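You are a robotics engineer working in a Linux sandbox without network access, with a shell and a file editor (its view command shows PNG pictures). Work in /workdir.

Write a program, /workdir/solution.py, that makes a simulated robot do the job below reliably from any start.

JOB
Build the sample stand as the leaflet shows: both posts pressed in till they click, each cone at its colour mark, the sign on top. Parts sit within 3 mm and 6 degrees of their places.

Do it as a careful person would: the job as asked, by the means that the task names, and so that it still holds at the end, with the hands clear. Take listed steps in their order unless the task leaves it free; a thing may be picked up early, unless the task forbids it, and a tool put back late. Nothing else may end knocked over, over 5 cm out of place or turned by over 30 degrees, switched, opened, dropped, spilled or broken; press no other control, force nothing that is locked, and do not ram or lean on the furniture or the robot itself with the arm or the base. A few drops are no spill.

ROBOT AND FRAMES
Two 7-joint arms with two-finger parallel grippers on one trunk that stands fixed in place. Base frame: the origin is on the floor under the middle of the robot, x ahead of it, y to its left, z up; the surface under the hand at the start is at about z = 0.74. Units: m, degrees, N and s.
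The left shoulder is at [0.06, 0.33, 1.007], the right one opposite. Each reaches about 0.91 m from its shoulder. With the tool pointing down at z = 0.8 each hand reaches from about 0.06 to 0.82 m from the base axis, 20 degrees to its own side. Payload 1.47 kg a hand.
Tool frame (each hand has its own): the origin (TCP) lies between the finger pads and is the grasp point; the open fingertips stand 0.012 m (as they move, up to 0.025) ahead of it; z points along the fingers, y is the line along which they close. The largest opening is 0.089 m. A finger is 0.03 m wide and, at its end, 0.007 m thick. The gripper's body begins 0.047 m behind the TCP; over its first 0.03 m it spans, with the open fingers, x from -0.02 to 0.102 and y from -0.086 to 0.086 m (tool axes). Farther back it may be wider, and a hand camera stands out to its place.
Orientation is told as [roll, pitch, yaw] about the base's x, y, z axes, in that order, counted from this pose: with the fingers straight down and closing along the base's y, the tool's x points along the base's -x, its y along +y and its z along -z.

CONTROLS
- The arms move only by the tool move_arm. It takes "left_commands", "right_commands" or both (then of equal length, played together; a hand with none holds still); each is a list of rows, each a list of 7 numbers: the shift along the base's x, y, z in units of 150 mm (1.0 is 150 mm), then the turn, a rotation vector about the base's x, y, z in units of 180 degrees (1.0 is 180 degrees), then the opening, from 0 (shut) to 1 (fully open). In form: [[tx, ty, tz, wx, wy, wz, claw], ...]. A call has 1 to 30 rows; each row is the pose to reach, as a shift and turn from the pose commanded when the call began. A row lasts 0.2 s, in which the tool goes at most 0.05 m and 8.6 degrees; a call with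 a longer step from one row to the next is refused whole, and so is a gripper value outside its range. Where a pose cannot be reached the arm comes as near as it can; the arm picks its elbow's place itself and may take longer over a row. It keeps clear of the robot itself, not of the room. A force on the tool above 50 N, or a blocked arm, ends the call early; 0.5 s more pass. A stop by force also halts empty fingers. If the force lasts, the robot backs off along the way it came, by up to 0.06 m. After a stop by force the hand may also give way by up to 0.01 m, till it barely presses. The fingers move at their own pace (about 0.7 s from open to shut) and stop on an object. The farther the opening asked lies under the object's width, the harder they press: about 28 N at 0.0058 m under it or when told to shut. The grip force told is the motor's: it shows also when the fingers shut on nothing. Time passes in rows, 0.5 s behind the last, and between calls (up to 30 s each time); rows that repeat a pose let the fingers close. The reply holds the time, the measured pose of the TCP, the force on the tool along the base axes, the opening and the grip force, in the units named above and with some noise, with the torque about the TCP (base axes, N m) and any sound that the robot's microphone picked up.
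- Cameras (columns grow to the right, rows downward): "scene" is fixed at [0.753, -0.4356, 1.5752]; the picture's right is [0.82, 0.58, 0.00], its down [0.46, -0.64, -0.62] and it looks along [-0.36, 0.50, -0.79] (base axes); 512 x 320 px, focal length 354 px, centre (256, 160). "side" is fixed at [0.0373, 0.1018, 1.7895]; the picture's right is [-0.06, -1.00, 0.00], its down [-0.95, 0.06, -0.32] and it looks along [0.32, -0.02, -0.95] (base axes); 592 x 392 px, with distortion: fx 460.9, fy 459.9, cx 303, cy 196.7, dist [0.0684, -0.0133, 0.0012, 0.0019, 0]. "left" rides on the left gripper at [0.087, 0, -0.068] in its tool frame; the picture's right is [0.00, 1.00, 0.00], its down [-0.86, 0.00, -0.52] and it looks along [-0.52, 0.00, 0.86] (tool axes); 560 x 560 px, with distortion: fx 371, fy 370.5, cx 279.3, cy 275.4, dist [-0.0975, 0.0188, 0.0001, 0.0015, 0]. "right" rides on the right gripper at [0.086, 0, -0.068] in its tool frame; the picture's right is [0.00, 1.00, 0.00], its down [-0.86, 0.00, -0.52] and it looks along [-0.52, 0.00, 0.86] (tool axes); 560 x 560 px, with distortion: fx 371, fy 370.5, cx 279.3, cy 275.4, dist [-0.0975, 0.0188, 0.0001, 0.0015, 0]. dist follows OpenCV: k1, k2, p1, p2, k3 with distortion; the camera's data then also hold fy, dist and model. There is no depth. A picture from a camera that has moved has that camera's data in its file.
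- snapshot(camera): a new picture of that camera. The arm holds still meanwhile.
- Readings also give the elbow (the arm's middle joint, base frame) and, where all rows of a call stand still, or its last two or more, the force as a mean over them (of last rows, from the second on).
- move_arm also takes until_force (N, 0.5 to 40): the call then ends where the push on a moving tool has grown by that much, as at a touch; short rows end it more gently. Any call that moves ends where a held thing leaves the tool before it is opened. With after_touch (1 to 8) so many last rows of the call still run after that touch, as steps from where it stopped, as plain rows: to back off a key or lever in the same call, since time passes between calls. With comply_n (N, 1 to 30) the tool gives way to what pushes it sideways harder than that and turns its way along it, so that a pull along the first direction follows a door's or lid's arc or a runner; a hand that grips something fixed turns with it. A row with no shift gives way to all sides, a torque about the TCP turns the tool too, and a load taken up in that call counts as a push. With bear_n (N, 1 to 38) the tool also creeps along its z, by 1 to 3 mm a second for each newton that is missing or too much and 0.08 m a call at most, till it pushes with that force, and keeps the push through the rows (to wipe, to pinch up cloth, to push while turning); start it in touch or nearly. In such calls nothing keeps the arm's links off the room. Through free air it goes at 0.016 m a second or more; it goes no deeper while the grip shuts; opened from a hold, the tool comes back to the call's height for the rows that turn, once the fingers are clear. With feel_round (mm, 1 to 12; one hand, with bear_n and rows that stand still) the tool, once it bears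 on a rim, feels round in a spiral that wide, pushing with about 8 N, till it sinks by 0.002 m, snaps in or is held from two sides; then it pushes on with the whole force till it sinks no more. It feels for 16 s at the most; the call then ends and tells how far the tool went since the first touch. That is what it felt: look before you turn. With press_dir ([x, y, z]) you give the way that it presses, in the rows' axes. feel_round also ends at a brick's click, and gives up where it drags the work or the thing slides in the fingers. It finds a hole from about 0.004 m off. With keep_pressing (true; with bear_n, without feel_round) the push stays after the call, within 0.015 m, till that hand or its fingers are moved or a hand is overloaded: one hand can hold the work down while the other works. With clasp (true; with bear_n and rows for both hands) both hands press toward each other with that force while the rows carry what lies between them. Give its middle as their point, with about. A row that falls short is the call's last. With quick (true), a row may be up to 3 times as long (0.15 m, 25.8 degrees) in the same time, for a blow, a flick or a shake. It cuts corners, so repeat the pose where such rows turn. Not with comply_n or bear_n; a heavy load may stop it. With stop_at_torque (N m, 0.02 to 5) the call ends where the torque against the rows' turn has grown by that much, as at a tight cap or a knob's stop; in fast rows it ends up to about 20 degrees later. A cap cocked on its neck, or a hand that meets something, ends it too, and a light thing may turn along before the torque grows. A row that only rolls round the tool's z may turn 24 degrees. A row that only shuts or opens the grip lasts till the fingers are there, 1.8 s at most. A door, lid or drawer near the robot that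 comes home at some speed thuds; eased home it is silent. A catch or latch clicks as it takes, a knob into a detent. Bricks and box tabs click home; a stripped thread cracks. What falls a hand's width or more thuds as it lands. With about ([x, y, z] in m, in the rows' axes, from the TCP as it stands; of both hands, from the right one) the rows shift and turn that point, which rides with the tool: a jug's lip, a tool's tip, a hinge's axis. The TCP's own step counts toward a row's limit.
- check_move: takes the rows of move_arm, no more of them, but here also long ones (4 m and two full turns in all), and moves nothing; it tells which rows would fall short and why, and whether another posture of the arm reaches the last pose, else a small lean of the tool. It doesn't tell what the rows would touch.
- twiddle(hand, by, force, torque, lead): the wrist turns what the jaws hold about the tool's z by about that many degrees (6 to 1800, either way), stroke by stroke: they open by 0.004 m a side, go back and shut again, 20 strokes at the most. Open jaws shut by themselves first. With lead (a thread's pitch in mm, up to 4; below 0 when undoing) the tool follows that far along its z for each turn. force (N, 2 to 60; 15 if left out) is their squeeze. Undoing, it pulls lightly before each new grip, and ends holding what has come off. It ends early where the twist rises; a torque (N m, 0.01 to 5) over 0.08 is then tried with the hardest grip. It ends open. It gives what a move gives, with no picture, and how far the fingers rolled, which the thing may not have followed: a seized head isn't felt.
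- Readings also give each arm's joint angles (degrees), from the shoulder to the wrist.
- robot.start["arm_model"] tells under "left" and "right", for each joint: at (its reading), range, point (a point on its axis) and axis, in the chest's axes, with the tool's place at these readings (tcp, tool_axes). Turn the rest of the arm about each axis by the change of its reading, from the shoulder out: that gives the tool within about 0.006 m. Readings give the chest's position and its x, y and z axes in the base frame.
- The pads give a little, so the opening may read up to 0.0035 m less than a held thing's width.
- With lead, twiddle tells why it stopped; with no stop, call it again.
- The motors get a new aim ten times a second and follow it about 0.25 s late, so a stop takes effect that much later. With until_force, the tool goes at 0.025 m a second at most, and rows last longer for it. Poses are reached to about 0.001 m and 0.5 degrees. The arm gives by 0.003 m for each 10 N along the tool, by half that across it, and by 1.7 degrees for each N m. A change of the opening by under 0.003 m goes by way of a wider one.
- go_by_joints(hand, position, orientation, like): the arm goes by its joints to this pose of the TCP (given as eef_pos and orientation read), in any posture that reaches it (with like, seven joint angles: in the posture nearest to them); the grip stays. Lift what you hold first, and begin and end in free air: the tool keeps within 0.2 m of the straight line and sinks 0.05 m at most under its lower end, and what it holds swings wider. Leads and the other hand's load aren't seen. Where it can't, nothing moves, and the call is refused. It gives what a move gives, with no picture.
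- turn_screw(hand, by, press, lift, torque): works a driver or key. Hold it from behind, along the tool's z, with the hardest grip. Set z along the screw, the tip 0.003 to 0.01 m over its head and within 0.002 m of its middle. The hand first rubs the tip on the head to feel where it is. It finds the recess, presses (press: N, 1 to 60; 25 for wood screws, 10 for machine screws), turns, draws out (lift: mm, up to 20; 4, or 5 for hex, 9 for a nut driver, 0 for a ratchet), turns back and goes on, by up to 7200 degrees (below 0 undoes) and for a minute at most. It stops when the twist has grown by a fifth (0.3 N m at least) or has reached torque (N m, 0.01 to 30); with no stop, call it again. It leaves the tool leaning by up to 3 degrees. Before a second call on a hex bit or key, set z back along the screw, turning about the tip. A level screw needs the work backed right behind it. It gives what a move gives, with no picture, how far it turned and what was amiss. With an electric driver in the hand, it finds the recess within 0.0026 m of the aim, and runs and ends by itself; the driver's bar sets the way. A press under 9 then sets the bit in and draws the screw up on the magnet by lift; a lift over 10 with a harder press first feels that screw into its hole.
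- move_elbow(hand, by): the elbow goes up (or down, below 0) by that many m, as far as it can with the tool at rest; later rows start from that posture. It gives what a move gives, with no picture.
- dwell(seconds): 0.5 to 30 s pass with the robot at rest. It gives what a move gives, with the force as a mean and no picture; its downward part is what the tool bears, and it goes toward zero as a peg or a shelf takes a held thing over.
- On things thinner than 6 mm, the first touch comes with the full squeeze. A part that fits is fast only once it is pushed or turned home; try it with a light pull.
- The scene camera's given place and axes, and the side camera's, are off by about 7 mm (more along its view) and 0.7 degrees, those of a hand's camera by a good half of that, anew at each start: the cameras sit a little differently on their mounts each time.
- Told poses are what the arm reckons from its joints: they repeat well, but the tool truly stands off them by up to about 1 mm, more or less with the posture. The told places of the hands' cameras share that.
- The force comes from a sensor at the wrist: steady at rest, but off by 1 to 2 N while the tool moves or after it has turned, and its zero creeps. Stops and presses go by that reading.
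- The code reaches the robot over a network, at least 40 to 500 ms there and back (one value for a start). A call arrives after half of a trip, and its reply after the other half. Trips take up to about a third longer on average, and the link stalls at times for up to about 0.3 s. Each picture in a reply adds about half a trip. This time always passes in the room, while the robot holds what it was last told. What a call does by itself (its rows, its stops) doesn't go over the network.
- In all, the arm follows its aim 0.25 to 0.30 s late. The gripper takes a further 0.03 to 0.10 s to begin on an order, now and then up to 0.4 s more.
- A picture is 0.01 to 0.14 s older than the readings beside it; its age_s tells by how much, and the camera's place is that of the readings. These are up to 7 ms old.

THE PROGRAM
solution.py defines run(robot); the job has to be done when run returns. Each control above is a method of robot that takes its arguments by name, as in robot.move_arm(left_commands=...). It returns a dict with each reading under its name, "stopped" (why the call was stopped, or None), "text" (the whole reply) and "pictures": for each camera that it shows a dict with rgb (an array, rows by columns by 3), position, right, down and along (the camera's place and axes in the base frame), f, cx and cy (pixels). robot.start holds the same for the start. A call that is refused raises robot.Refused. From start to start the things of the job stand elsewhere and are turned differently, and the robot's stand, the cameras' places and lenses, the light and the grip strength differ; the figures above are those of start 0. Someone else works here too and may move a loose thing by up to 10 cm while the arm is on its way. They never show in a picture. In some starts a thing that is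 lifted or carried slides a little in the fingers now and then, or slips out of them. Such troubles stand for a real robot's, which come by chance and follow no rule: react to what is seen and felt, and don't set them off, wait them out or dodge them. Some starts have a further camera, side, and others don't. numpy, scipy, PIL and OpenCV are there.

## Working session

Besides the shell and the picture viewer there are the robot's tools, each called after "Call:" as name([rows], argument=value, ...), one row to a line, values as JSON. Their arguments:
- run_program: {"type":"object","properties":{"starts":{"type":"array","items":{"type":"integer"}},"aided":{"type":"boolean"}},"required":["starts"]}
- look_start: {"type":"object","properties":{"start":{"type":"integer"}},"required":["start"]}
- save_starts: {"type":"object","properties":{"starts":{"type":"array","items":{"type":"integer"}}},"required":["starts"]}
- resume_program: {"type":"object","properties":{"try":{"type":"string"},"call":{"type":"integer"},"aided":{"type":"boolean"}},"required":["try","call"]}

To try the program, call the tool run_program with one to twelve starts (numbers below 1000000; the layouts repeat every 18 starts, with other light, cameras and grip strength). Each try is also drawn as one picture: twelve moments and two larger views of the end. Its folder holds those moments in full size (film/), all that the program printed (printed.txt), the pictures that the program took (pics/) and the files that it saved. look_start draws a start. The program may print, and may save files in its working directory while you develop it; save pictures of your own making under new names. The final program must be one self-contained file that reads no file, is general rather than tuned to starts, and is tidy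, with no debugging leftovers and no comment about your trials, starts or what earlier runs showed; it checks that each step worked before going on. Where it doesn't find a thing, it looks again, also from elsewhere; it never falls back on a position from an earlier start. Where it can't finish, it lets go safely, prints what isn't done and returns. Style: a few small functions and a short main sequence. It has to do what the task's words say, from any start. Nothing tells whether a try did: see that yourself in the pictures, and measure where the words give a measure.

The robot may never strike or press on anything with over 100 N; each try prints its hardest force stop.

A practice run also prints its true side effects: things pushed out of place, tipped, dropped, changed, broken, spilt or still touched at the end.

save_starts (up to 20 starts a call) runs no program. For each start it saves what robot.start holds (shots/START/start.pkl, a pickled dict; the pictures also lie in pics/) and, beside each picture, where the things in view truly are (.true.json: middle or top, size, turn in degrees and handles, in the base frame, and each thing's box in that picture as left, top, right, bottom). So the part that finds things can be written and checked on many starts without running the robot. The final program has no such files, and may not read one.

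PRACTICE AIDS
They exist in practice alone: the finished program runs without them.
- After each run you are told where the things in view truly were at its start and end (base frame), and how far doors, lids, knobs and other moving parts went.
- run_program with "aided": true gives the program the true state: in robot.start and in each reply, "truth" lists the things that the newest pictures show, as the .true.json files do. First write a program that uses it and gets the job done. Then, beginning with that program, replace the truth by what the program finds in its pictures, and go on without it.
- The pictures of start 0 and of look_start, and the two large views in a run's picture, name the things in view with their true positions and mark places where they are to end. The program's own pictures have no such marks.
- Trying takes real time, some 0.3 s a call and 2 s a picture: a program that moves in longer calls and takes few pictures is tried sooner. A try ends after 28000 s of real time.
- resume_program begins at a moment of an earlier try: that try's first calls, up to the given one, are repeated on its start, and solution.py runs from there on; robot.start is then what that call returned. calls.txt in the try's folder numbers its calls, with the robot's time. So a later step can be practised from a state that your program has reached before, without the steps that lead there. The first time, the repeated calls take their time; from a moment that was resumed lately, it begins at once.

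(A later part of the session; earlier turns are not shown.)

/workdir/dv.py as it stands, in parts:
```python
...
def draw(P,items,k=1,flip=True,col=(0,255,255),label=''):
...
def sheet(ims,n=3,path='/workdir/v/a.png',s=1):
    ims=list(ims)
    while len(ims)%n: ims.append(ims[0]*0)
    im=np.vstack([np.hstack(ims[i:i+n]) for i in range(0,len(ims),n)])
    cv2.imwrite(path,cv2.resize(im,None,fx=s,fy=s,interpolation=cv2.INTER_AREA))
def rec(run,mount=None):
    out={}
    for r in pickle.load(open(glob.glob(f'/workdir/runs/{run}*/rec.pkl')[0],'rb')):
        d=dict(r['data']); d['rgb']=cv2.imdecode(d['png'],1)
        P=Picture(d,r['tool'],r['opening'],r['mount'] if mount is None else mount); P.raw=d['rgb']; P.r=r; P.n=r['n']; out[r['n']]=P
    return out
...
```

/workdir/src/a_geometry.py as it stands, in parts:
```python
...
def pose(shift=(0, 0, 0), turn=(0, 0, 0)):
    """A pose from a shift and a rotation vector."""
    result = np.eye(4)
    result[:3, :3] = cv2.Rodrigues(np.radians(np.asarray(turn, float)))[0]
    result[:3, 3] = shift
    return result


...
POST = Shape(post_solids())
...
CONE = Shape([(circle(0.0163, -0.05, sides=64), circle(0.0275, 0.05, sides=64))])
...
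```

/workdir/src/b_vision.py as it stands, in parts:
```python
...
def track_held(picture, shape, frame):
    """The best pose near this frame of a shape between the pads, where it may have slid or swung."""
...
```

```bash
cd /workdir; cat > lg.sh <<'E'
#!/bin/bash
# key lines of a run's log
grep -v "^\[[^]]*\]   [lr] [0-9]*  \[.*w 0\.[0-9]*$\|  picture\|tint\|mark_of" /workdir/runs/$1*/log.txt | sed 's/ cpu[0-9]*\]/]/; s/stopped in row.*/STOP/; s/ tilt0.0//' | cut -c1-${2:-190}
E
chmod +x lg.sh; ./lg.sh 008 | grep -v "track -> \(CONE\|SIGN\|PLATE\).*views 1.0" | head -230
```

```text
[1 2s]   l 0 {'position': [0.38, 0.4, 1.08], 'orientation': [0, 0, 45]} [0.38, 0.4005, 1.0803] [0.1, 0.1, 45.0] F [0.4, 0.7, 0.0] w 0.0888
[2 4s]   r 0 {'position': [0.38, -0.4, 1.08], 'orientation': [0, 0, -45]} [0.3802, -0.3999, 1.0801] [-0.1, -0.2, -45.1] F [-0.2, 0.3, -0.9] w 0.0888
[7 15s] accept -> base False of 0.53/2.0 0.47/2.0 0.41/1.7 0.20/2.0 0.19/2.0
[9 24s] accept -> base False of 0.38/2.7 0.33/2.8 0.32/2.7 0.28/2.8 0.23/3.0
[11 37s] accept -> base False of 0.50/2.0 0.49/2.1 0.34/2.7 0.32/2.6 0.24/1.8
[13 49s] accept -> base False of 0.45/2.1 0.43/1.9 0.34/1.8 0.31/1.6 0.30/1.3
[15 63s] accept -> base False of 0.59/2.1 0.38/2.3 0.33/2.3 0.31/2.3 0.30/2.2
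[17 77s] accept -> base (0.4318,0.0650,0.7651) yaw-90.3 of 0.62/1.8 0.42/1.9 0.40/2.0 0.39/2.0 0.31/2.0
[28 110s] track -> BASE (0.4300,0.0660,0.7645) tilt0.3 yaw-90.2 share 0.93 views 1.0
[28 110s] track -> BASE (0.4366,0.0624,0.7650) tilt0.1 yaw-90.4 share 0.94 views 1.0
[28 110s] track -> BASE (0.4397,0.0754,0.7650) tilt0.4 yaw-90.2 share 0.91 views 1.0
[28 110s] track -> BASE (0.4405,0.0638,0.7636) tilt0.4 yaw-90.3 share 0.90 views 0.8
[28 110s] track -> BASE (0.4302,0.0646,0.7636) tilt0.9 yaw-90.3 share 0.90 views 1.0
[28 110s] calibrate -> [5.1 3.2 3.4] [-0.21 -0.01 -0.27] (0.4357,0.0698,0.7625) yaw-90.0
[28 110s] accept -> leaflet (0.7305,0.1343,0.8710) yaw-95.3 of 0.87/0.7 0.68/0.7 0.65/0.7 0.65/0.7 0.61/0.7
[30 117s] accept -> post 1 (0.4956,0.2603,0.8358) yaw-1.3 of 0.73/3.2 0.60/4.0 0.60/0.0 0.28/2.0 0.25/1.9
[30 117s] accept -> post 2 (0.4054,0.2602,0.8363) yaw-4.6 of 0.73/3.2 0.60/4.0 0.60/0.0 0.28/2.0 0.25/1.9
[30 117s] accept -> hole plate (0.2905,0.2101,0.7693) yaw90.1 of 0.93/2.9 0.54/2.5 0.51/3.2 0.44/1.4 0.21/2.7
[30 117s] accept -> cone 1 False of 0.84/0.7 0.39/2.3 0.35/1.8 0.33/1.9 0.29/1.9
[30 117s] accept -> cone 2 False of 0.84/0.7 0.39/2.3 0.35/1.8 0.33/1.9 0.29/1.9
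[30 117s] accept -> cone 3 False of 0.84/0.7 0.39/2.3 0.35/1.8 0.33/1.9 0.29/1.9
[30 117s] accept -> cone 1 False of 0.57/1.7 0.52/1.8 0.45/2.3 0.44/1.9 0.43/2.1
[30 117s] accept -> cone 2 False of 0.57/1.7 0.52/1.8 0.45/2.3 0.44/1.9 0.43/2.1
[30 117s] accept -> cone 3 False of 0.57/1.7 0.52/1.8 0.45/2.3 0.44/1.9 0.43/2.1
[30 117s] accept -> sign False of 0.27/2.6 0.26/2.0 0.26/1.9 0.26/2.6 0.23/2.4
[42 171s] track -> BASE (0.4340,0.0707,0.7603) tilt0.8 yaw-90.1 share 0.92 views 1.0
[42 171s] track -> BASE (0.4360,0.0701,0.7619) tilt1.1 yaw-90.2 share 0.90 views 1.0
[42 171s] track -> BASE (0.4345,0.0671,0.7623) tilt0.7 yaw-90.3 share 0.76 views 1.0
[42 171s] track -> BASE (0.4358,0.0694,0.7620) tilt0.8 yaw-90.1 share 0.92 views 0.9
[42 171s] track -> BASE (0.4348,0.0705,0.7630) tilt1.6 yaw-90.1 share 0.87 views 1.0
[42 171s] calibrate -> [ 1.2 -0.2 -0.3] [-0.02 -0.33 -0.3 ] (0.4343,0.0693,0.7617) yaw-90.0
[42 171s] track -> LEAFLET (0.7314,0.1345,0.8709) tilt0.3 yaw-94.7 share 0.79 views 0.9
[42 171s] accept -> leaflet (0.7314,0.1345,0.8709) yaw-94.7 of 0.79/0.9
[44 175s] accept -> cone 1 (0.3843,-0.1209,0.8024) yaw2.2 of 0.90/4.0 0.83/4.0 0.76/3.8 0.32/4.0 0.29/2.1
[44 175s] accept -> cone 2 (0.4444,-0.1961,0.8027) yaw3.9 of 0.90/4.0 0.83/4.0 0.76/3.8 0.32/4.0 0.29/2.1
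[44 175s] accept -> cone 3 (0.5212,-0.1626,0.8030) yaw4.7 of 0.90/4.0 0.83/4.0 0.76/3.8 0.32/4.0 0.29/2.1
[44 175s] accept -> sign (0.2892,-0.0803,0.7785) yaw90.1 of 0.76/2.5 0.38/1.8 0.37/1.9 0.37/1.9 0.36/2.3
[44 175s] mount =========== post 1
[47 194s] track -> POST (0.4952,0.2600,0.8362) tilt0.1 yaw-1.2 share 0.74 views 1.0
[47 194s] accept -> post 1 (0.4952,0.2600,0.8362) yaw-1.2 of 0.74/1.0
[47 194s] track -> POST (0.4053,0.2612,0.8329) tilt0.2 yaw-4.0 share 0.56 views 1.0
[47 194s] accept -> post 2 (0.4053,0.2612,0.8329) yaw-4.0 of 0.56/1.0
[47 194s] is_seated -> False [-298.8   60.8   -3. ]
[48 194s] plan -> left grip 0 (0.4952,0.2600,0.8857) yaw88.8
[51 199s] track -> POST (0.4957,0.2614,0.8338) tilt0.1 yaw-1.3 share 0.61 views 1.0
[52 200s]   l 2 {'until_force': 5} [0.4962, 0.2607, 0.9432] [-0.1, -0.2, 88.7] F [0.5, 0.1, 0.0] w 0.037
[53 204s]   l 15 {'until_force': 5} [0.496, 0.2621, 0.8833] [0.1, 0.5, 88.6] F [-0.3, -0.3, -0.3] w 0.037
[54 204s] track -> POST (0.4956,0.2611,0.8343) tilt0.1 yaw-0.8 share 0.59 views 1.0
[57 207s] track_held -> POST (0.4947,0.2603,0.8756) tilt0.4 yaw-0.7 share 0.52 views 0.7 moved(tool) [ 0.8 -0.3 -1.6] [ 0.3  0.1 -0. ]
[60 211s] track_held -> POST (0.3704,-0.0393,0.8735) tilt0.5 yaw-30.1 share 0.60 views 0.7 moved(tool) [-0.1 -0.6 -0. ] [ 0.1 -0.4 -0.1]
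[60 211s] track -> BASE (0.4371,0.0699,0.7619) tilt0.1 yaw-90.1 share 0.84 views 0.3
[62 213s] track_held -> POST (0.4369,-0.0384,0.8700) tilt0.9 yaw-29.7 share 0.74 views 0.7 moved(tool) [ 1.   0.1 -2. ] [-0.6  0.3 -0.1]
[63 215s] insert goal (0.4375,-0.0355,0.8847) tilt0.5 yaw59.1 off [-0.5 -0.4 19.7] [ 0.05 -0.21 -0.13]
[64 218s]   l 13 {'until_force': 4} [0.4364, -0.036, 0.8877] [-0.2, 0.4, 59.0] F [0.0, -0.1, -1.2] w 0.0129 heard: snap STOP
[64 218s] insert -> True off [-1.1 -0.5  3. ] [ 0.02 -0.08 -0.13]
[69 229s] track -> POST (0.4322,-0.0382,0.8434) tilt0.6 yaw-34.3 share 0.71 views 1.0
[69 229s] accept -> post 1 (0.4322,-0.0382,0.8434) yaw-34.3 of 0.71/1.0
[69 229s] accept -> cone 1 (0.3840,-0.1207,0.8038) yaw2.3 of 0.78/1.0
[69 229s] track -> CONE (0.4437,-0.1951,0.8041) tilt1.2 yaw4.2 share 0.88 views 0.9
[69 229s] accept -> cone 2 (0.4437,-0.1951,0.8041) yaw4.2 of 0.88/0.9
[69 229s] accept -> cone 3 (0.5205,-0.1625,0.8040) yaw4.4 of 0.85/1.0
[69 229s] accept -> sign (0.2893,-0.0812,0.7791) yaw90.0 of 0.90/1.0
[69 229s] is_seated -> False [ 0.1 -4.7  4. ]
[70 229s] plan -> right grip 0 (0.4322,-0.0382,0.8929) yaw-64.3
[73 234s] track -> POST (0.4331,-0.0366,0.8455) yaw-34.3 share 0.59 views 1.0
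[74 236s]   r 2 {'until_force': 5} [0.4332, -0.0364, 0.9551] [-0.4, -0.1, -64.3] F [0.5, -0.2, 0.2] w 0.0373
[75 239s]   r 16 {'until_force': 5} [0.4331, -0.0369, 0.8954] [0.1, -0.1, -64.3] F [-0.7, -0.1, 0.2] w 0.0373
[76 239s] track -> POST (0.4335,-0.0371,0.8432) tilt0.6 yaw-33.9 share 0.56 views 1.0
[77 241s]   r 2 {'until_force': 5} [0.4331, -0.037, 0.8926] [0.1, -0.1, -63.8] F [0.5, 0.0, -0.4] w 0.0373
[79 244s]   r 4  [0.434, -0.0371, 0.9327] [0.1, -0.1, -63.8] F [0.4, 0.5, -0.7] w 0.0129 heard: pop
[80 244s] track_held -> POST (0.4331,-0.0374,0.8834) tilt0.2 yaw-33.9 share 0.65 views 0.7 moved(tool) [ 0.5 -1.   0.1] [-0.2 -0.1 -0. ]
[83 246s] track_held -> POST (0.3714,-0.0381,0.8731) tilt0.2 yaw-30.2 share 0.65 views 0.7 moved(tool) [ 0.3  0.1 -0.4] [-0.1 -0.3 -0. ]
[83 246s] track -> BASE (0.4341,0.0691,0.7615) tilt0.5 yaw-90.3 share 0.89 views 0.6
[85 248s] track_held -> POST (0.4348,-0.0414,0.8627) tilt0.8 yaw-30.4 share 0.72 views 0.7 moved(tool) [-3.  -0.1  5.4] [0.1 0.9 0.1]
[86 250s] insert goal (0.4320,-0.0359,0.8932) tilt0.8 yaw-60.1 off [-0.6  0.4 19.2] [ 0.09 -0.23 -0.19]
[87 253s]   r 13 {'until_force': 4} [0.4318, -0.0364, 0.8925] [0.6, -0.8, -60.3] F [2.5, -1.2, -1.9] w 0.0129 heard: snap STOP
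[87 253s] insert -> True off [-0.2 -0.5 -0.7] [-0.04 -0.2  -0.19]
[92 260s] track -> POST (0.4323,-0.0387,0.8406) tilt0.3 yaw-30.3 share 0.68 views 1.0
[92 260s] accept -> post 1 (0.4323,-0.0387,0.8406) yaw-30.3 of 0.68/1.0
[92 260s] accept -> cone 1 (0.3840,-0.1208,0.8039) yaw2.3 of 0.82/1.0
[92 260s] track -> CONE (0.4434,-0.1950,0.8042) tilt1.2 yaw4.4 share 0.87 views 0.9
[92 260s] accept -> cone 2 (0.4434,-0.1950,0.8042) yaw4.4 of 0.87/0.9
[92 260s] accept -> cone 3 (0.5203,-0.1624,0.8041) yaw4.6 of 0.84/1.0
[92 260s] accept -> sign (0.2892,-0.0808,0.7783) yaw90.0 of 0.87/1.0
[92 260s] is_seated -> True [-0.2 -1.3  1.6]
[92 260s] mount =========== post 2
[96 269s] track -> POST (0.4054,0.2598,0.8361) tilt0.1 yaw-3.9 share 0.71 views 1.0
[96 269s] accept -> post 2 (0.4054,0.2598,0.8361) yaw-3.9 of 0.71/1.0
[96 269s] track -> PLATE (0.2903,0.2097,0.7704) tilt0.1 yaw90.0 share 0.96 views 0.8
[96 269s] accept -> hole plate (0.2903,0.2097,0.7704) yaw90.0 of 0.96/0.8
[96 269s] is_seated -> False [-82.6 -29.6  -2.9]
[97 269s] plan -> left grip 0 (0.4054,0.2598,0.8856) yaw86.1
[100 274s] track -> POST (0.4058,0.2609,0.8347) tilt0.2 yaw-4.4 share 0.62 views 1.0
[101 278s]   l 16 {'until_force': 5} [0.4057, 0.2603, 0.8841] [0.0, 0.1, 85.6] F [-0.1, 0.4, 0.0] w 0.0373
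[102 278s] track -> POST (0.4058,0.2610,0.8351) tilt0.2 yaw-4.3 share 0.62 views 1.0
[105 281s] track_held -> POST (0.4058,0.2606,0.8763) tilt0.1 yaw-4.3 share 0.54 views 0.7 moved(tool) [ 0.3 -0.4 -0.4] [-0.  -0.1 -0. ]
[108 284s] track_held -> POST (0.3694,0.1760,0.8737) tilt0.3 yaw-15.0 share 0.62 views 0.7 moved(tool) [ 1.3  0.  -1.1] [-0.  -0.5 -0.1]
[108 284s] track -> BASE (0.4353,0.0699,0.7620) tilt0.3 yaw-90.4 share 0.92 views 0.6
[110 286s] track_held -> POST (0.4362,0.1786,0.8687) tilt0.4 yaw-15.6 share 0.63 views 0.7 moved(tool) [ 0.1 -0.  -1.2] [ 0.   0.2 -0. ]
[111 287s] insert goal (0.4353,0.1797,0.8855) tilt0.6 yaw74.4 off [-1.3 -0.5 19.5] [ 0.02 -0.29 -0.16]
[112 290s]   l 13 {'until_force': 4} [0.4346, 0.1787, 0.8878] [-0.5, 0.4, 74.2] F [2.2, -1.5, -2.0] w 0.0129 heard: snap STOP
[112 290s] insert -> True off [-0.7 -1.   2.3] [ 0.04 -0.2  -0.16]
[117 297s] track -> POST (0.4339,0.1771,0.8430) tilt0.5 yaw-15.4 share 0.71 views 1.0
[117 297s] accept -> post 2 (0.4339,0.1771,0.8430) yaw-15.4 of 0.71/1.0
[117 297s] accept -> hole plate (0.2902,0.2098,0.7697) yaw90.0 of 0.99/1.0
[117 297s] is_seated -> True [ 0.8 -2.2  3.5]
[117 297s] mount =========== hole plate
[119 300s] accept -> hole plate (0.2901,0.2096,0.7692) yaw90.0 of 0.83/1.0
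[119 300s] is_seated -> False [-138.6 -146.2  -51.8]
[120 300s] plan -> left grip 0 (0.2901,0.2216,0.7792) yaw90.0
[123 305s] track -> PLATE (0.2905,0.2096,0.7688) tilt0.1 yaw89.9 share 0.98 views 0.8
[124 309s]   l 16 {'until_force': 5} [0.2908, 0.2216, 0.7787] [0.1, -0.3, 89.9] F [0.1, -0.3, -0.1] w 0.0825
[125 309s] track -> PLATE (0.2905,0.2097,0.7686) yaw89.9 share 0.94 views 0.8
[128 313s] track_held -> PLATE (0.2911,0.2093,0.8092) tilt0.3 yaw89.8 share 0.91 views 0.7 moved(tool) [ 0.2 -0.6 -0.5] [-0.1 -0.1  0.1]
[131 316s] track_held -> PLATE (0.3704,0.0704,0.9446) tilt0.2 yaw89.8 share 0.88 views 0.7 moved(tool) [ 0.2 -0.   0.5] [0.1 0.  0.1]
[131 316s] track -> BASE_WITH_POSTS (0.4353,0.0699,0.7620) yaw-90.4 share 0.60 views 0.0
[133 319s] track_held -> PLATE (0.4358,0.0700,0.9401) tilt0.2 yaw89.3 share 0.88 views 0.7 moved(tool) [ 0.1 -0.2 -0.3] [-0.1  0.1  0. ]
[134 320s] insert goal (0.4348,0.0821,0.8311) tilt0.4 yaw89.8 off [-6.000e-01 -1.000e-01  1.092e+02] [ 0.07  0.16 -0.11]
[135 327s]   l 29 {'until_force': 4} [0.4345, 0.0819, 0.8828] [0.0, -0.3, 89.7] F [0.1, -0.4, -0.7] w 0.0581
[136 333s]   l 29 {'until_force': 4} [0.4346, 0.0819, 0.8319] [0.0, -0.3, 89.7] F [-0.2, -0.1, 0.1] w 0.0581 STOP
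[136 333s] insert -> True off [-0.2 -0.2  0.8] [-0.03  0.16 -0.11]
[141 340s] track -> PLATE (0.4341,0.0698,0.8220) tilt0.4 yaw89.6 share 0.88 views 0.9
[141 340s] accept -> hole plate (0.4341,0.0698,0.8220) yaw89.6 of 0.88/0.9
[141 340s] accept -> cone 1 (0.3854,-0.1205,0.8018) yaw2.3 of 0.73/1.0
[141 340s] track -> CONE (0.5233,-0.1631,0.8012) tilt0.6 yaw5.0 share 0.79 views 0.7
[141 340s] accept -> cone 3 (0.5233,-0.1631,0.8012) yaw5.0 of 0.79/0.7
[141 340s] is_seated -> True [ 0.2 -1.2  1. ]
[141 340s] mount =========== cone 1
[144 349s] accept -> cone 1 (0.3837,-0.1207,0.8047) yaw2.4 of 0.86/1.0
[144 349s] accept -> cone 2 (0.4416,-0.1943,0.8058) yaw3.6 of 0.83/1.0
[144 349s] accept -> cone 3 (0.5201,-0.1623,0.8043) yaw4.9 of 0.81/1.0
[144 349s] accept -> sign (0.2892,-0.0808,0.7781) yaw90.0 of 0.80/1.0
[144 349s] is_seated -> False [190.9 -50.2 -17.3]
[145 349s] plan -> right grip 0 (0.3837,-0.1207,0.8497) yaw-87.6
[149 355s]   r 2 {'until_force': 5} [0.3845, -0.1209, 0.9066] [0.0, 0.0, -87.5] F [0.3, -0.2, -0.3] w 0.0785
[150 359s]   r 15 {'until_force': 5} [0.3839, -0.1201, 0.8465] [-0.1, 0.0, -87.5] F [0.1, 0.3, 0.1] w 0.0785
[152 360s]   r 1 {'until_force': 5} [0.3855, -0.1211, 0.8482] [0.0, 0.0, -84.4] F [0.1, -0.3, 0.1] w 0.0785
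[155 363s] track_held -> CONE (0.3844,-0.1204,0.8436) tilt0.4 yaw5.7 share 0.82 views 0.9 moved(tool) [ 0.6 -0.5 -0.9] [0.1 0.4 0. ]
[158 367s] track_held -> CONE (0.3697,0.0701,0.8939) tilt0.6 yaw44.7 share 0.83 views 0.8 moved(tool) [ 0.9 -0.4  1.2] [-0.1 -0.2  0. ]
[158 367s] track -> BASE_WITH_POSTS (0.4336,0.0693,0.7618) tilt0.2 yaw-90.4 share 0.73 views 0.4
[160 369s] track_held -> CONE (0.4341,0.0691,0.8881) tilt0.4 yaw44.7 share 0.89 views 0.8 moved(tool) [-0.9  0.1  1.1] [0.  0.3 0. ]
[161 371s] insert goal (0.4341,0.0701,0.8689) tilt0.7 yaw-45.4 off [-0.1  0.1 58.5] [ 0.13 -0.04  0.05]
[162 375s]   r 16 {'until_force': 4} [0.4342, 0.0699, 0.8952] [0.0, -0.7, -45.4] F [-0.1, 0.1, -0.2] w 0.0531
[163 378s]   r 16 {'until_force': 4} [0.4342, 0.0708, 0.8685] [0.0, -0.6, -45.4] F [0.1, -0.2, 0.4] w 0.0531 STOP
[163 378s] insert -> True off [ 0.1  0.7 -0.4] [0.06 0.03 0.05]
[168 390s] track -> CONE (0.4373,0.0713,0.8188) tilt0.9 yaw40.8 share 0.80 views 0.6
[168 390s] accept -> cone 1 (0.4373,0.0713,0.8188) yaw40.7 of 0.80/0.6
[168 390s] track -> CONE (0.5230,-0.1629,0.8016) tilt0.6 yaw5.7 share 0.80 views 0.7
[168 390s] accept -> cone 3 (0.5230,-0.1629,0.8016) yaw5.7 of 0.80/0.7
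[168 390s] is_seated -> False [-2.1  3.7 -3. ]
[169 390s] plan -> left grip 0 (0.4373,0.0713,0.8638) yaw55.7
[172 395s] track -> CONE (0.4363,0.0718,0.8192) tilt1.2 yaw40.7 share 0.80 views 0.6
[173 396s]   l 1 {'until_force': 5} [0.4363, 0.0718, 0.9242] [0.1, 0.0, 55.8] F [0.3, 0.1, -0.1] w 0.0779
[174 400s]   l 16 {'until_force': 5} [0.4365, 0.0726, 0.8639] [0.1, 0.0, 55.8] F [-0.2, -0.2, 0.3] w 0.0779
[175 400s] track -> CONE (0.4367,0.0739,0.8203) tilt0.3 yaw41.4 share 0.53 views 0.6
[176 401s]   l 1 {'until_force': 5} [0.4362, 0.0737, 0.8654] [-0.3, 0.2, 56.2] F [-0.1, -0.2, 0.1] w 0.0779
[179 404s] track_held -> CONE (0.4354,0.0702,0.8615) tilt0.5 yaw41.6 share 0.88 views 0.9 moved(tool) [ 2.9 -0.9 -1.4] [-0.1  0.5 -0.2]
[182 407s] track_held -> CONE (0.3691,0.0706,0.8952) tilt0.1 yaw44.8 share 0.89 views 0.9 moved(tool) [-0.2 -0.3 -0.2] [ 0.1 -0.1 -0.2]
[182 407s] track -> BASE_WITH_POSTS (0.4357,0.0695,0.7623) tilt0.1 yaw-90.3 share 0.76 views 0.3
[184 409s] track_held -> CONE (0.4355,0.0694,0.8904) tilt0.4 yaw45.0 share 0.89 views 0.9 moved(tool) [0.  0.1 0. ] [-0.   0.1 -0.2]
[185 410s] insert goal (0.4356,0.0718,0.8663) tilt0.7 yaw59.0 off [-0.5 -0.6 57.8] [ 0.27  0.42 -0.21]
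[186 414s]   l 16 {'until_force': 4} [0.4354, 0.0713, 0.8928] [-0.1, -0.4, 58.8] F [0.1, 0.1, -0.1] w 0.0521
[187 418s]   l 16 {'until_force': 4} [0.4357, 0.0714, 0.8662] [-0.2, -0.4, 58.8] F [-0.1, -0.1, -0.3] w 0.0521 STOP
[187 418s] insert -> True off [ 0.1 -0.4 -0.1] [ 0.22  0.34 -0.21]
[192 425s] track -> CONE (0.4367,0.0702,0.8191) tilt1.2 yaw44.6 share 0.75 views 0.6
[192 425s] accept -> cone 1 (0.4367,0.0702,0.8191) yaw44.6 of 0.75/0.6
[192 425s] track -> CONE (0.5241,-0.1636,0.8001) tilt0.3 yaw6.5 share 0.80 views 0.7
[192 425s] accept -> cone 3 (0.5241,-0.1636,0.8001) yaw6.5 of 0.80/0.7
[192 425s] is_seated -> True [-0.7  1.  -3.2]
[192 425s] mount =========== cone 2
[196 434s] accept -> cone 2 (0.4440,-0.1959,0.8045) yaw3.4 of 0.83/1.0
[196 434s] accept -> cone 3 (0.5249,-0.1637,0.7987) yaw6.5 of 0.82/1.0
[196 434s] is_seated -> False [327.4   9.8 -17.8]
[197 434s] check right hand would fall short: row 8, 9, 10 (row 8: joint 7 at its end (1 is at the shoulder); short by 0.01 m and 39.0 degrees; another posture of the arm reaches the last po
[198 434s] check right hand would fall short: row 7, 8, 9 (row 7: joint 7 at its end (1 is at the shoulder); short by 0.022 m and 62.0 degrees; another posture of the arm reaches the last po
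[199 434s] check right hand would fall short: row 8, 9 (row 8: joint 7 at its end (1 is at the shoulder); short by 0.013 m and 37.0 degrees; another posture of the arm reaches the last pose)
[200 434s] check right hand would fall short: row 7, 8, 9 (row 7: joint 7 at its end (1 is at the shoulder); short by 0.011 m and 44.0 degrees; another posture of the arm reaches the last po
[201 434s] check right hand would fall short: row 7, 8, 9 (row 7: joint 7 at its end (1 is at the shoulder); short by 0.014 m and 55.0 degrees; another posture of the arm reaches the last po
[202 434s] check right hand would fall short: row 7, 8 (row 7: joint 7 at its end (1 is at the shoulder); short by 0.015 m and 37.0 degrees; another posture of the arm reaches the last pose)
[203 434s] plan -> right grip 1 (0.4440,-0.1959,0.8495) tilt20.0 yaw-131.6
[207 443s]   r 2 {'until_force': 5} [0.4301, -0.2108, 0.9034] [-0.1, 20.1, -131.7] F [-0.2, -0.1, -0.1] w 0.0775
[208 447s]   r 16 {'until_force': 5} [0.4449, -0.1957, 0.8473] [0.3, 19.9, -131.1] F [-0.3, 0.2, -0.1] w 0.0775
[212 450s] track_held -> CONE (0.4442,-0.1961,0.8412) tilt0.2 yaw3.5 share 0.82 views 0.9 moved(tool) [0.3 0.2 0.1] [0.2 0.  0. ]
[215 456s] track_held -> CONE (0.3704,0.1317,0.8952) tilt0.9 yaw44.6 share 0.73 views 0.9 moved(tool) [-0.3 -0.6  0.3] [0.3 0.7 0.1]
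[215 456s] track -> BASE_WITH_POSTS (0.4321,0.0690,0.7615) tilt0.1 yaw-91.2 share 0.73 views 0.3
[217 458s] track_held -> CONE (0.4339,0.1305,0.8883) tilt0.2 yaw43.9 share 0.76 views 0.9 moved(tool) [-0.4  0.1  0.5] [ 0.1  0.1 -0. ]
[218 459s] insert goal (0.4335,0.1327,0.8678) tilt19.0 yaw-90.6 off [-0.4 -0.6 58.3] [-0.24 -0.03  0.14]
[219 463s]   r 16 {'until_force': 4} [0.4336, 0.1328, 0.8945] [0.9, 19.0, -90.9] F [-0.1, 0.3, -0.7] w 0.0525
[220 467s]   r 16 {'until_force': 4} [0.4328, 0.132, 0.8673] [0.9, 18.9, -90.3] F [-0.2, 0.0, 0.7] w 0.0525 STOP
[220 467s] insert -> True off [-0.7 -0.7 -0.5] [-0.04  0.06  0.37]
[226 479s] track -> CONE (0.4351,0.1312,0.8181) tilt0.9 yaw44.0 share 0.76 views 0.6
[226 479s] accept -> cone 2 (0.4351,0.1312,0.8181) yaw44.0 of 0.76/0.6
[226 479s] is_seated -> True [-0.2  1.6 -3.3]
[226 479s] mount =========== cone 3
[230 488s] accept -> cone 3 (0.5231,-0.1641,0.7981) yaw6.9 of 0.80/1.0
[230 488s] is_seated -> False [169.2  95.9 -23.4]
[231 488s] plan -> right grip 0 (0.5231,-0.1641,0.8431) yaw-83.1
[235 495s]   r 3 {'until_force': 5} [0.5224, -0.1628, 0.9071] [-0.2, 0.1, -79.3] F [-0.2, 0.7, -0.2] w 0.0779
[236 498s]   r 16 {'until_force': 5} [0.5214, -0.1625, 0.847] [-0.2, 0.1, -79.3] F [0.0, 0.0, 0.0] w 0.0779
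[240 502s] track_held -> CONE (0.5203,-0.1637,0.8418) tilt0.8 yaw11.1 share 0.89 views 0.8 moved(tool) [-0.5 -0.5 -0.7] [-0.8 -0.   0. ]
[243 507s] track_held -> CONE (0.3662,0.0088,0.8944) tilt0.5 yaw-1.4 share 0.91 views 0.8 moved(tool) [0.3 0.4 0.2] [-0.1  0.2  0.1]
[243 507s] track -> BASE_WITH_POSTS (0.4335,0.0695,0.7622) yaw-90.3 share 0.73 views 0.3
[245 509s] track_held -> CONE (0.4334,0.0069,0.8906) tilt0.2 yaw-0.8 share 0.86 views 0.9 moved(tool) [-0.5  0.4 -0.2] [ 0. -0. -0.]
[246 511s] insert goal (0.4336,0.0087,0.8670) tilt1.1 yaw-90.2 off [ 0.3  0.5 57.8] [-0.2   0.01  0.18]
[247 514s]   r 16 {'until_force': 4} [0.4342, 0.0082, 0.8934] [-1.1, -0.3, -90.0] F [0.1, 0.1, 0.4] w 0.0528
[248 518s]   r 16 {'until_force': 4} [0.4341, 0.0102, 0.8665] [-1.1, -0.3, -90.1] F [0.1, -0.5, 0.3] w 0.0528 STOP
[248 518s] insert -> True off [ 0.5  1.5 -0.5] [-0.2   0.01  0.08]
[253 530s] track -> CONE (0.4348,0.0095,0.8230) tilt0.3 yaw-0.9 share 0.88 views 0.6
[253 530s] accept -> cone 3 (0.4348,0.0095,0.8230) yaw-0.9 of 0.88/0.6
[253 530s] accept -> sign (0.2906,-0.0801,0.7784) yaw90.0 of 0.93/1.0
[253 530s] is_seated -> True [-2.   1.7  0.8]
[253 530s] mount =========== sign
[257 540s] accept -> sign (0.2892,-0.0806,0.7784) yaw90.0 of 0.86/1.0
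[257 540s] is_seated -> False [ 151.  -143.4 -154.8]
[258 540s] plan -> right grip 0 (0.2892,-0.0806,0.7954) yaw-90.0
[261 545s] track -> SIGN (0.2894,-0.0806,0.7785) tilt0.3 yaw89.9 share 0.71 views 0.9
[262 550s]   r 16 {'until_force': 5} [0.2899, -0.0802, 0.7945] [-0.1, 0.0, -89.9] F [0.0, 0.0, -0.5] w 0.0281
[263 550s] track -> SIGN (0.2893,-0.0806,0.7781) tilt0.2 yaw90.0 share 0.81 views 0.8
[266 553s] track_held -> SIGN (0.2889,-0.0810,0.8176) tilt0.3 yaw90.1 share 0.77 views 0.3 moved(tool) [0.  0.1 1.1] [ 0.1 -0.3 -0.2]
[269 556s] track_held -> SIGN (0.3681,0.0701,0.9686) tilt0.2 yaw89.4 share 0.81 views 0.3 moved(tool) [-0.1 -0.3 -1.6] [ 0.2 -0.5  0.2]
[269 556s] track -> BASE_WITH_POSTS (0.4335,0.0696,0.7628) tilt0.1 yaw-90.3 share 0.73 views 0.2
[271 558s] track_held -> SIGN (0.4340,0.0702,0.9607) tilt1.2 yaw89.4 share 0.82 views 0.3 moved(tool) [ 0.3 -0.2  1.6] [-0.1  1.4 -0. ]
[272 560s] insert goal (0.4348,0.0700,0.9513) tilt0.7 yaw-90.2 off [ 0.3 -0.1 19.3] [-0.11  0.02 -0.07]
[273 563s]   r 13 {'until_force': 4} [0.435, 0.0704, 0.95] [0.1, -0.6, -90.2] F [-0.2, -0.2, 0.8] w 0.004 STOP
[273 563s] insert -> True off [ 0.2  0.4 -1.3] [0.09 0.02 0.03]
[278 574s] track -> SIGN (0.4359,0.0702,0.9336) tilt0.5 yaw89.7 share 0.88 views 0.9
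[278 574s] accept -> sign (0.4359,0.0702,0.9336) yaw89.7 of 0.88/0.9
[278 574s] is_seated -> True [-0.6  2.4 -0.2]
```

View /workdir/runs/008_start4/film.png

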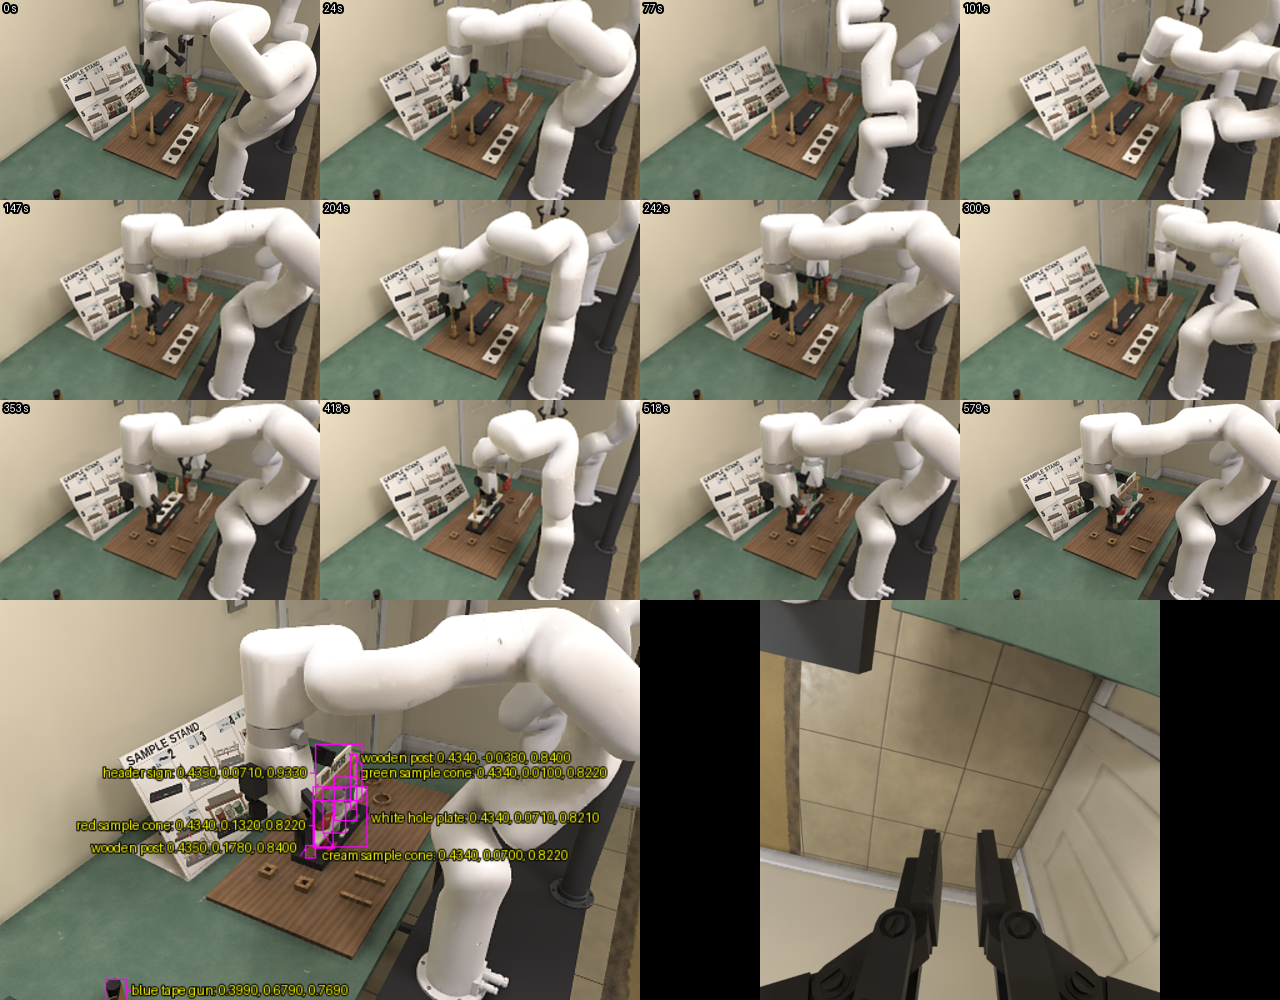

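```bash
cd /workdir; grep -A1 "picture" runs/008_start4/log.txt | grep -v "^--" | paste - - | grep "track" | awk '{print $5,$9,$11}' | tr '\n' ';' | cut -c1-2500; python - <<'E'
from dv import *
R=rec('008')
ims=[]
for n,P in R.items():
    if P.r['load'] is not None: print(n,end=' ')
E
```

```text
12 track BASE;18 track BASE;20 track POST;21 track POST;22 track POST;23 track_held POST;24 track_held POST;25 track_held POST;26 track POST;27 track POST;28 track POST;29 track_held POST;30 track_held POST;31 track_held POST;32 track POST;33 track POST;34 track POST;35 track POST;36 track_held POST;37 track_held POST;38 track_held POST;39 track POST;40 track PLATE;41 track PLATE;42 track PLATE;43 track_held PLATE;44 track_held PLATE;45 track_held PLATE;46 track PLATE;47 track CONE;48 track CONE;49 track CONE;50 track_held CONE;51 track_held CONE;52 track_held CONE;53 track CONE;54 track CONE;55 track CONE;56 track_held CONE;57 track_held CONE;58 track_held CONE;59 track CONE;60 track CONE;61 track CONE;62 track CONE;63 track_held CONE;64 track_held CONE;65 track_held CONE;66 track CONE;67 track CONE;68 track CONE;69 track CONE;70 track_held CONE;71 track_held CONE;72 track_held CONE;73 track CONE;74 track SIGN;75 track SIGN;76 track SIGN;77 track_held SIGN;78 track_held SIGN;79 track_held SIGN;80 track SIGN;
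23 24 25 29 30 31 36 37 38 43 44 45 50 51 52 56 57 58 63 64 65 70 71 72 77 78 79 
```

```bash
cd /workdir; cat > t8.py <<'E'
from dv import *
R=rec('008')
sheet([draw(R[i],[],label=str(i)) for i in (22,24,25,44,45,51,71,78,79)])
E
python t8.py
```

```text
(no output)
```

View /workdir/v/a.png

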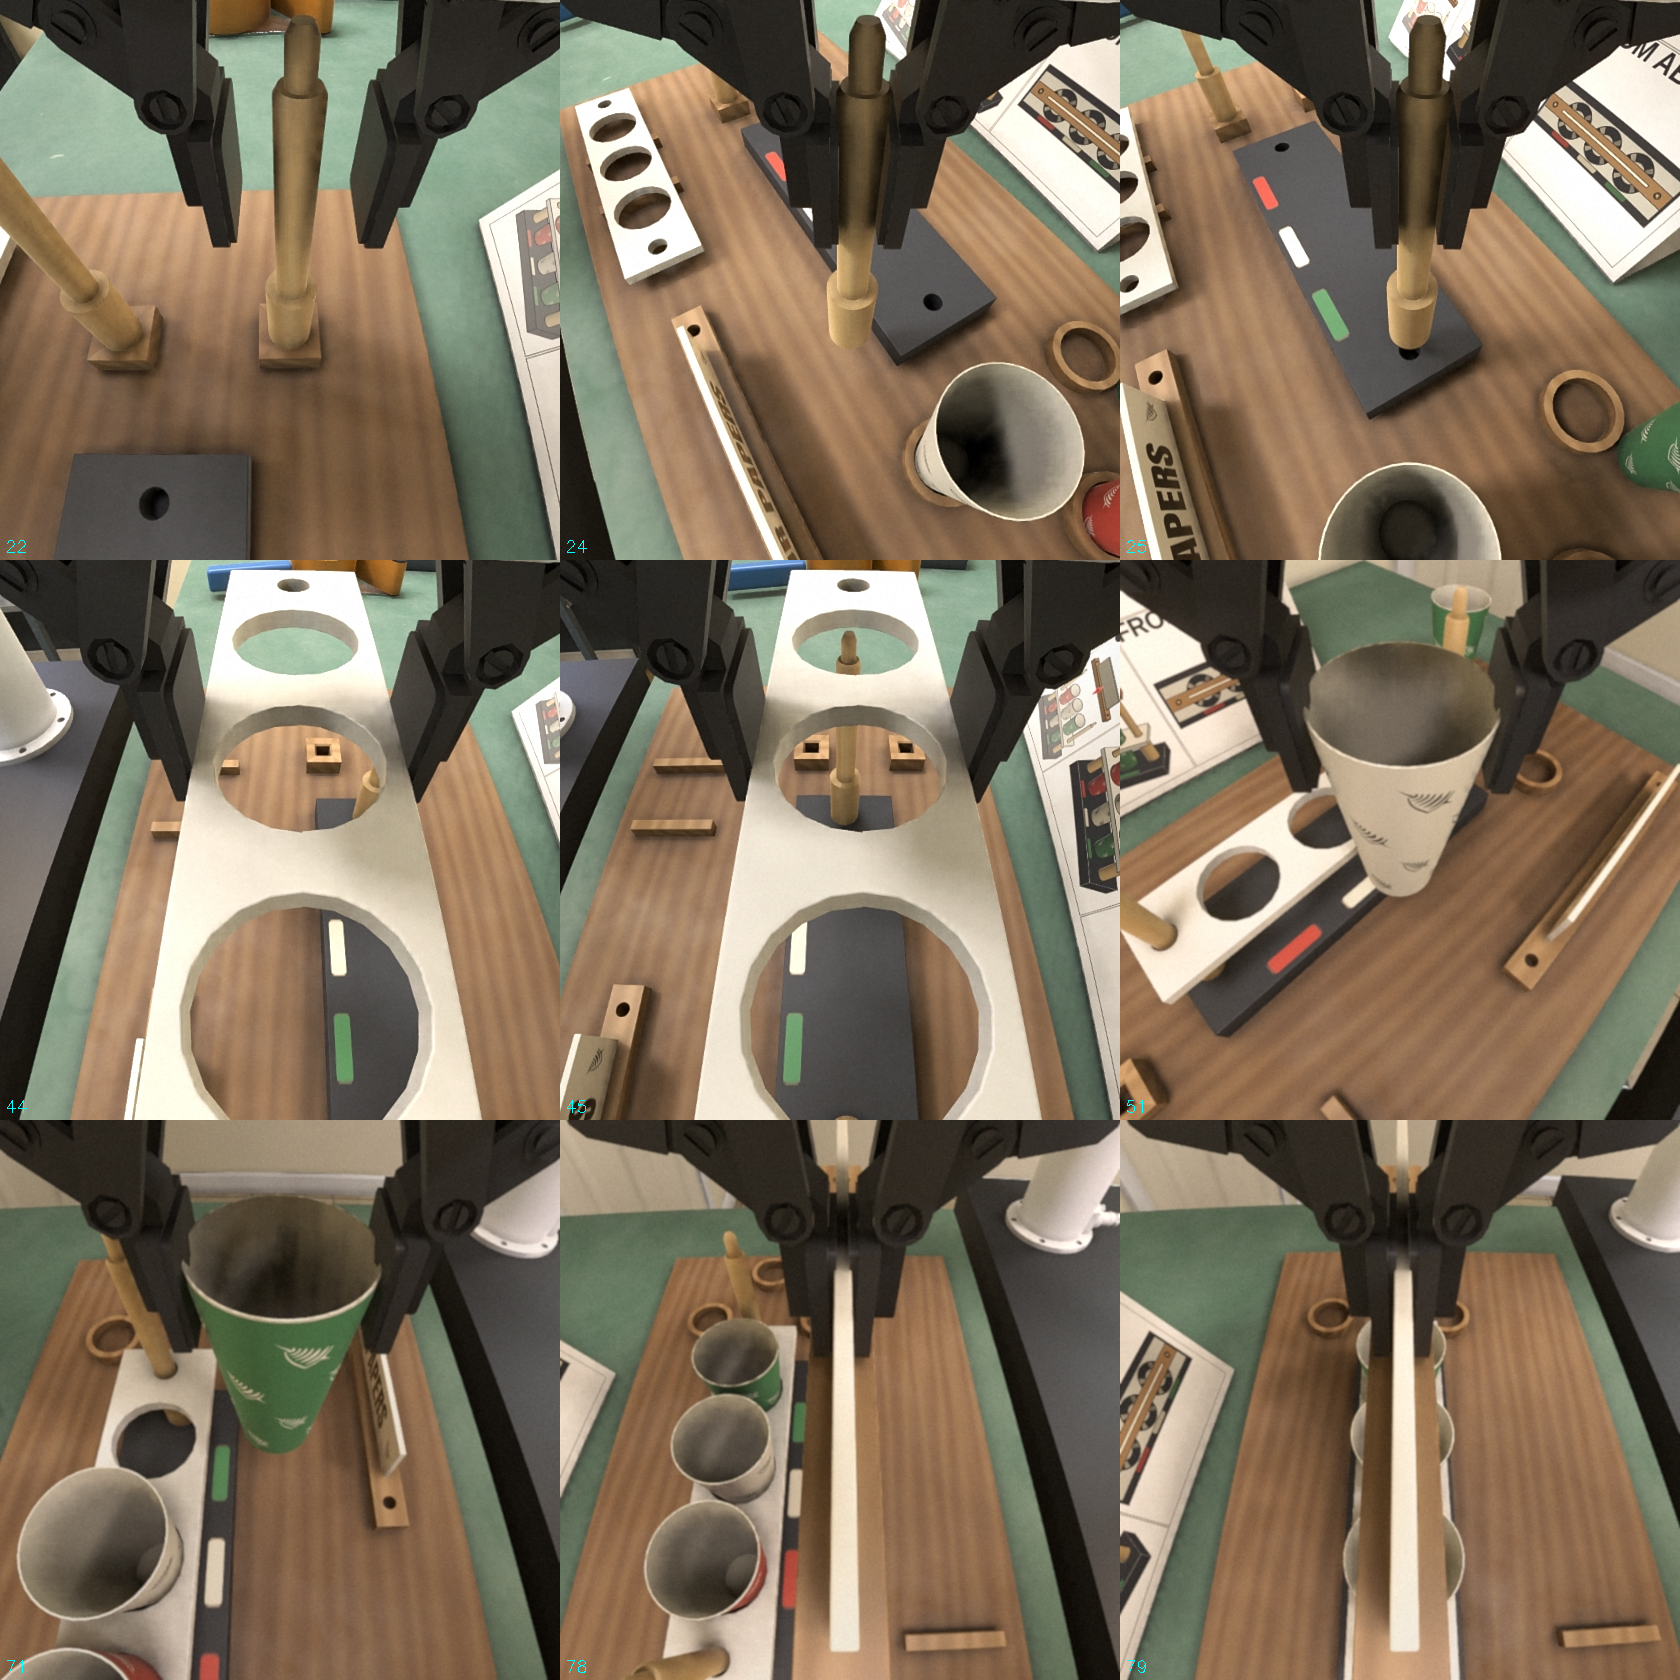

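```bash
cd /workdir; cat > t8.py <<'E'
from dv import *
R=rec('008')
def crop(P,items,box,k):
    im=draw(P,items,k); x0,y0,x1,y1=box; return im[y0*k:y1*k,x0*k:x1*k]
P=R[22]; T=pose((0.4953,0.2602,0.8355))
a=crop(P,[(POST,T)],(245,5,345,375),3); a0=crop(P,[],(245,5,345,375),3)
P=R[25]; s=track_held(P,POST,P.r['tool']@P.r['load']); b=crop(P,[(POST,s.pose)],(250,5,350,375),3)
P=R[71]; s=track_held(P,CONE,P.r['tool']@P.r['load']); c=crop(P,[(CONE,s.pose)],(175,0,395,370),3)
cv2.imwrite('v/a.png',np.hstack([a0,a,b,c]))
E
python t8.py
```

```text
(no output)
```

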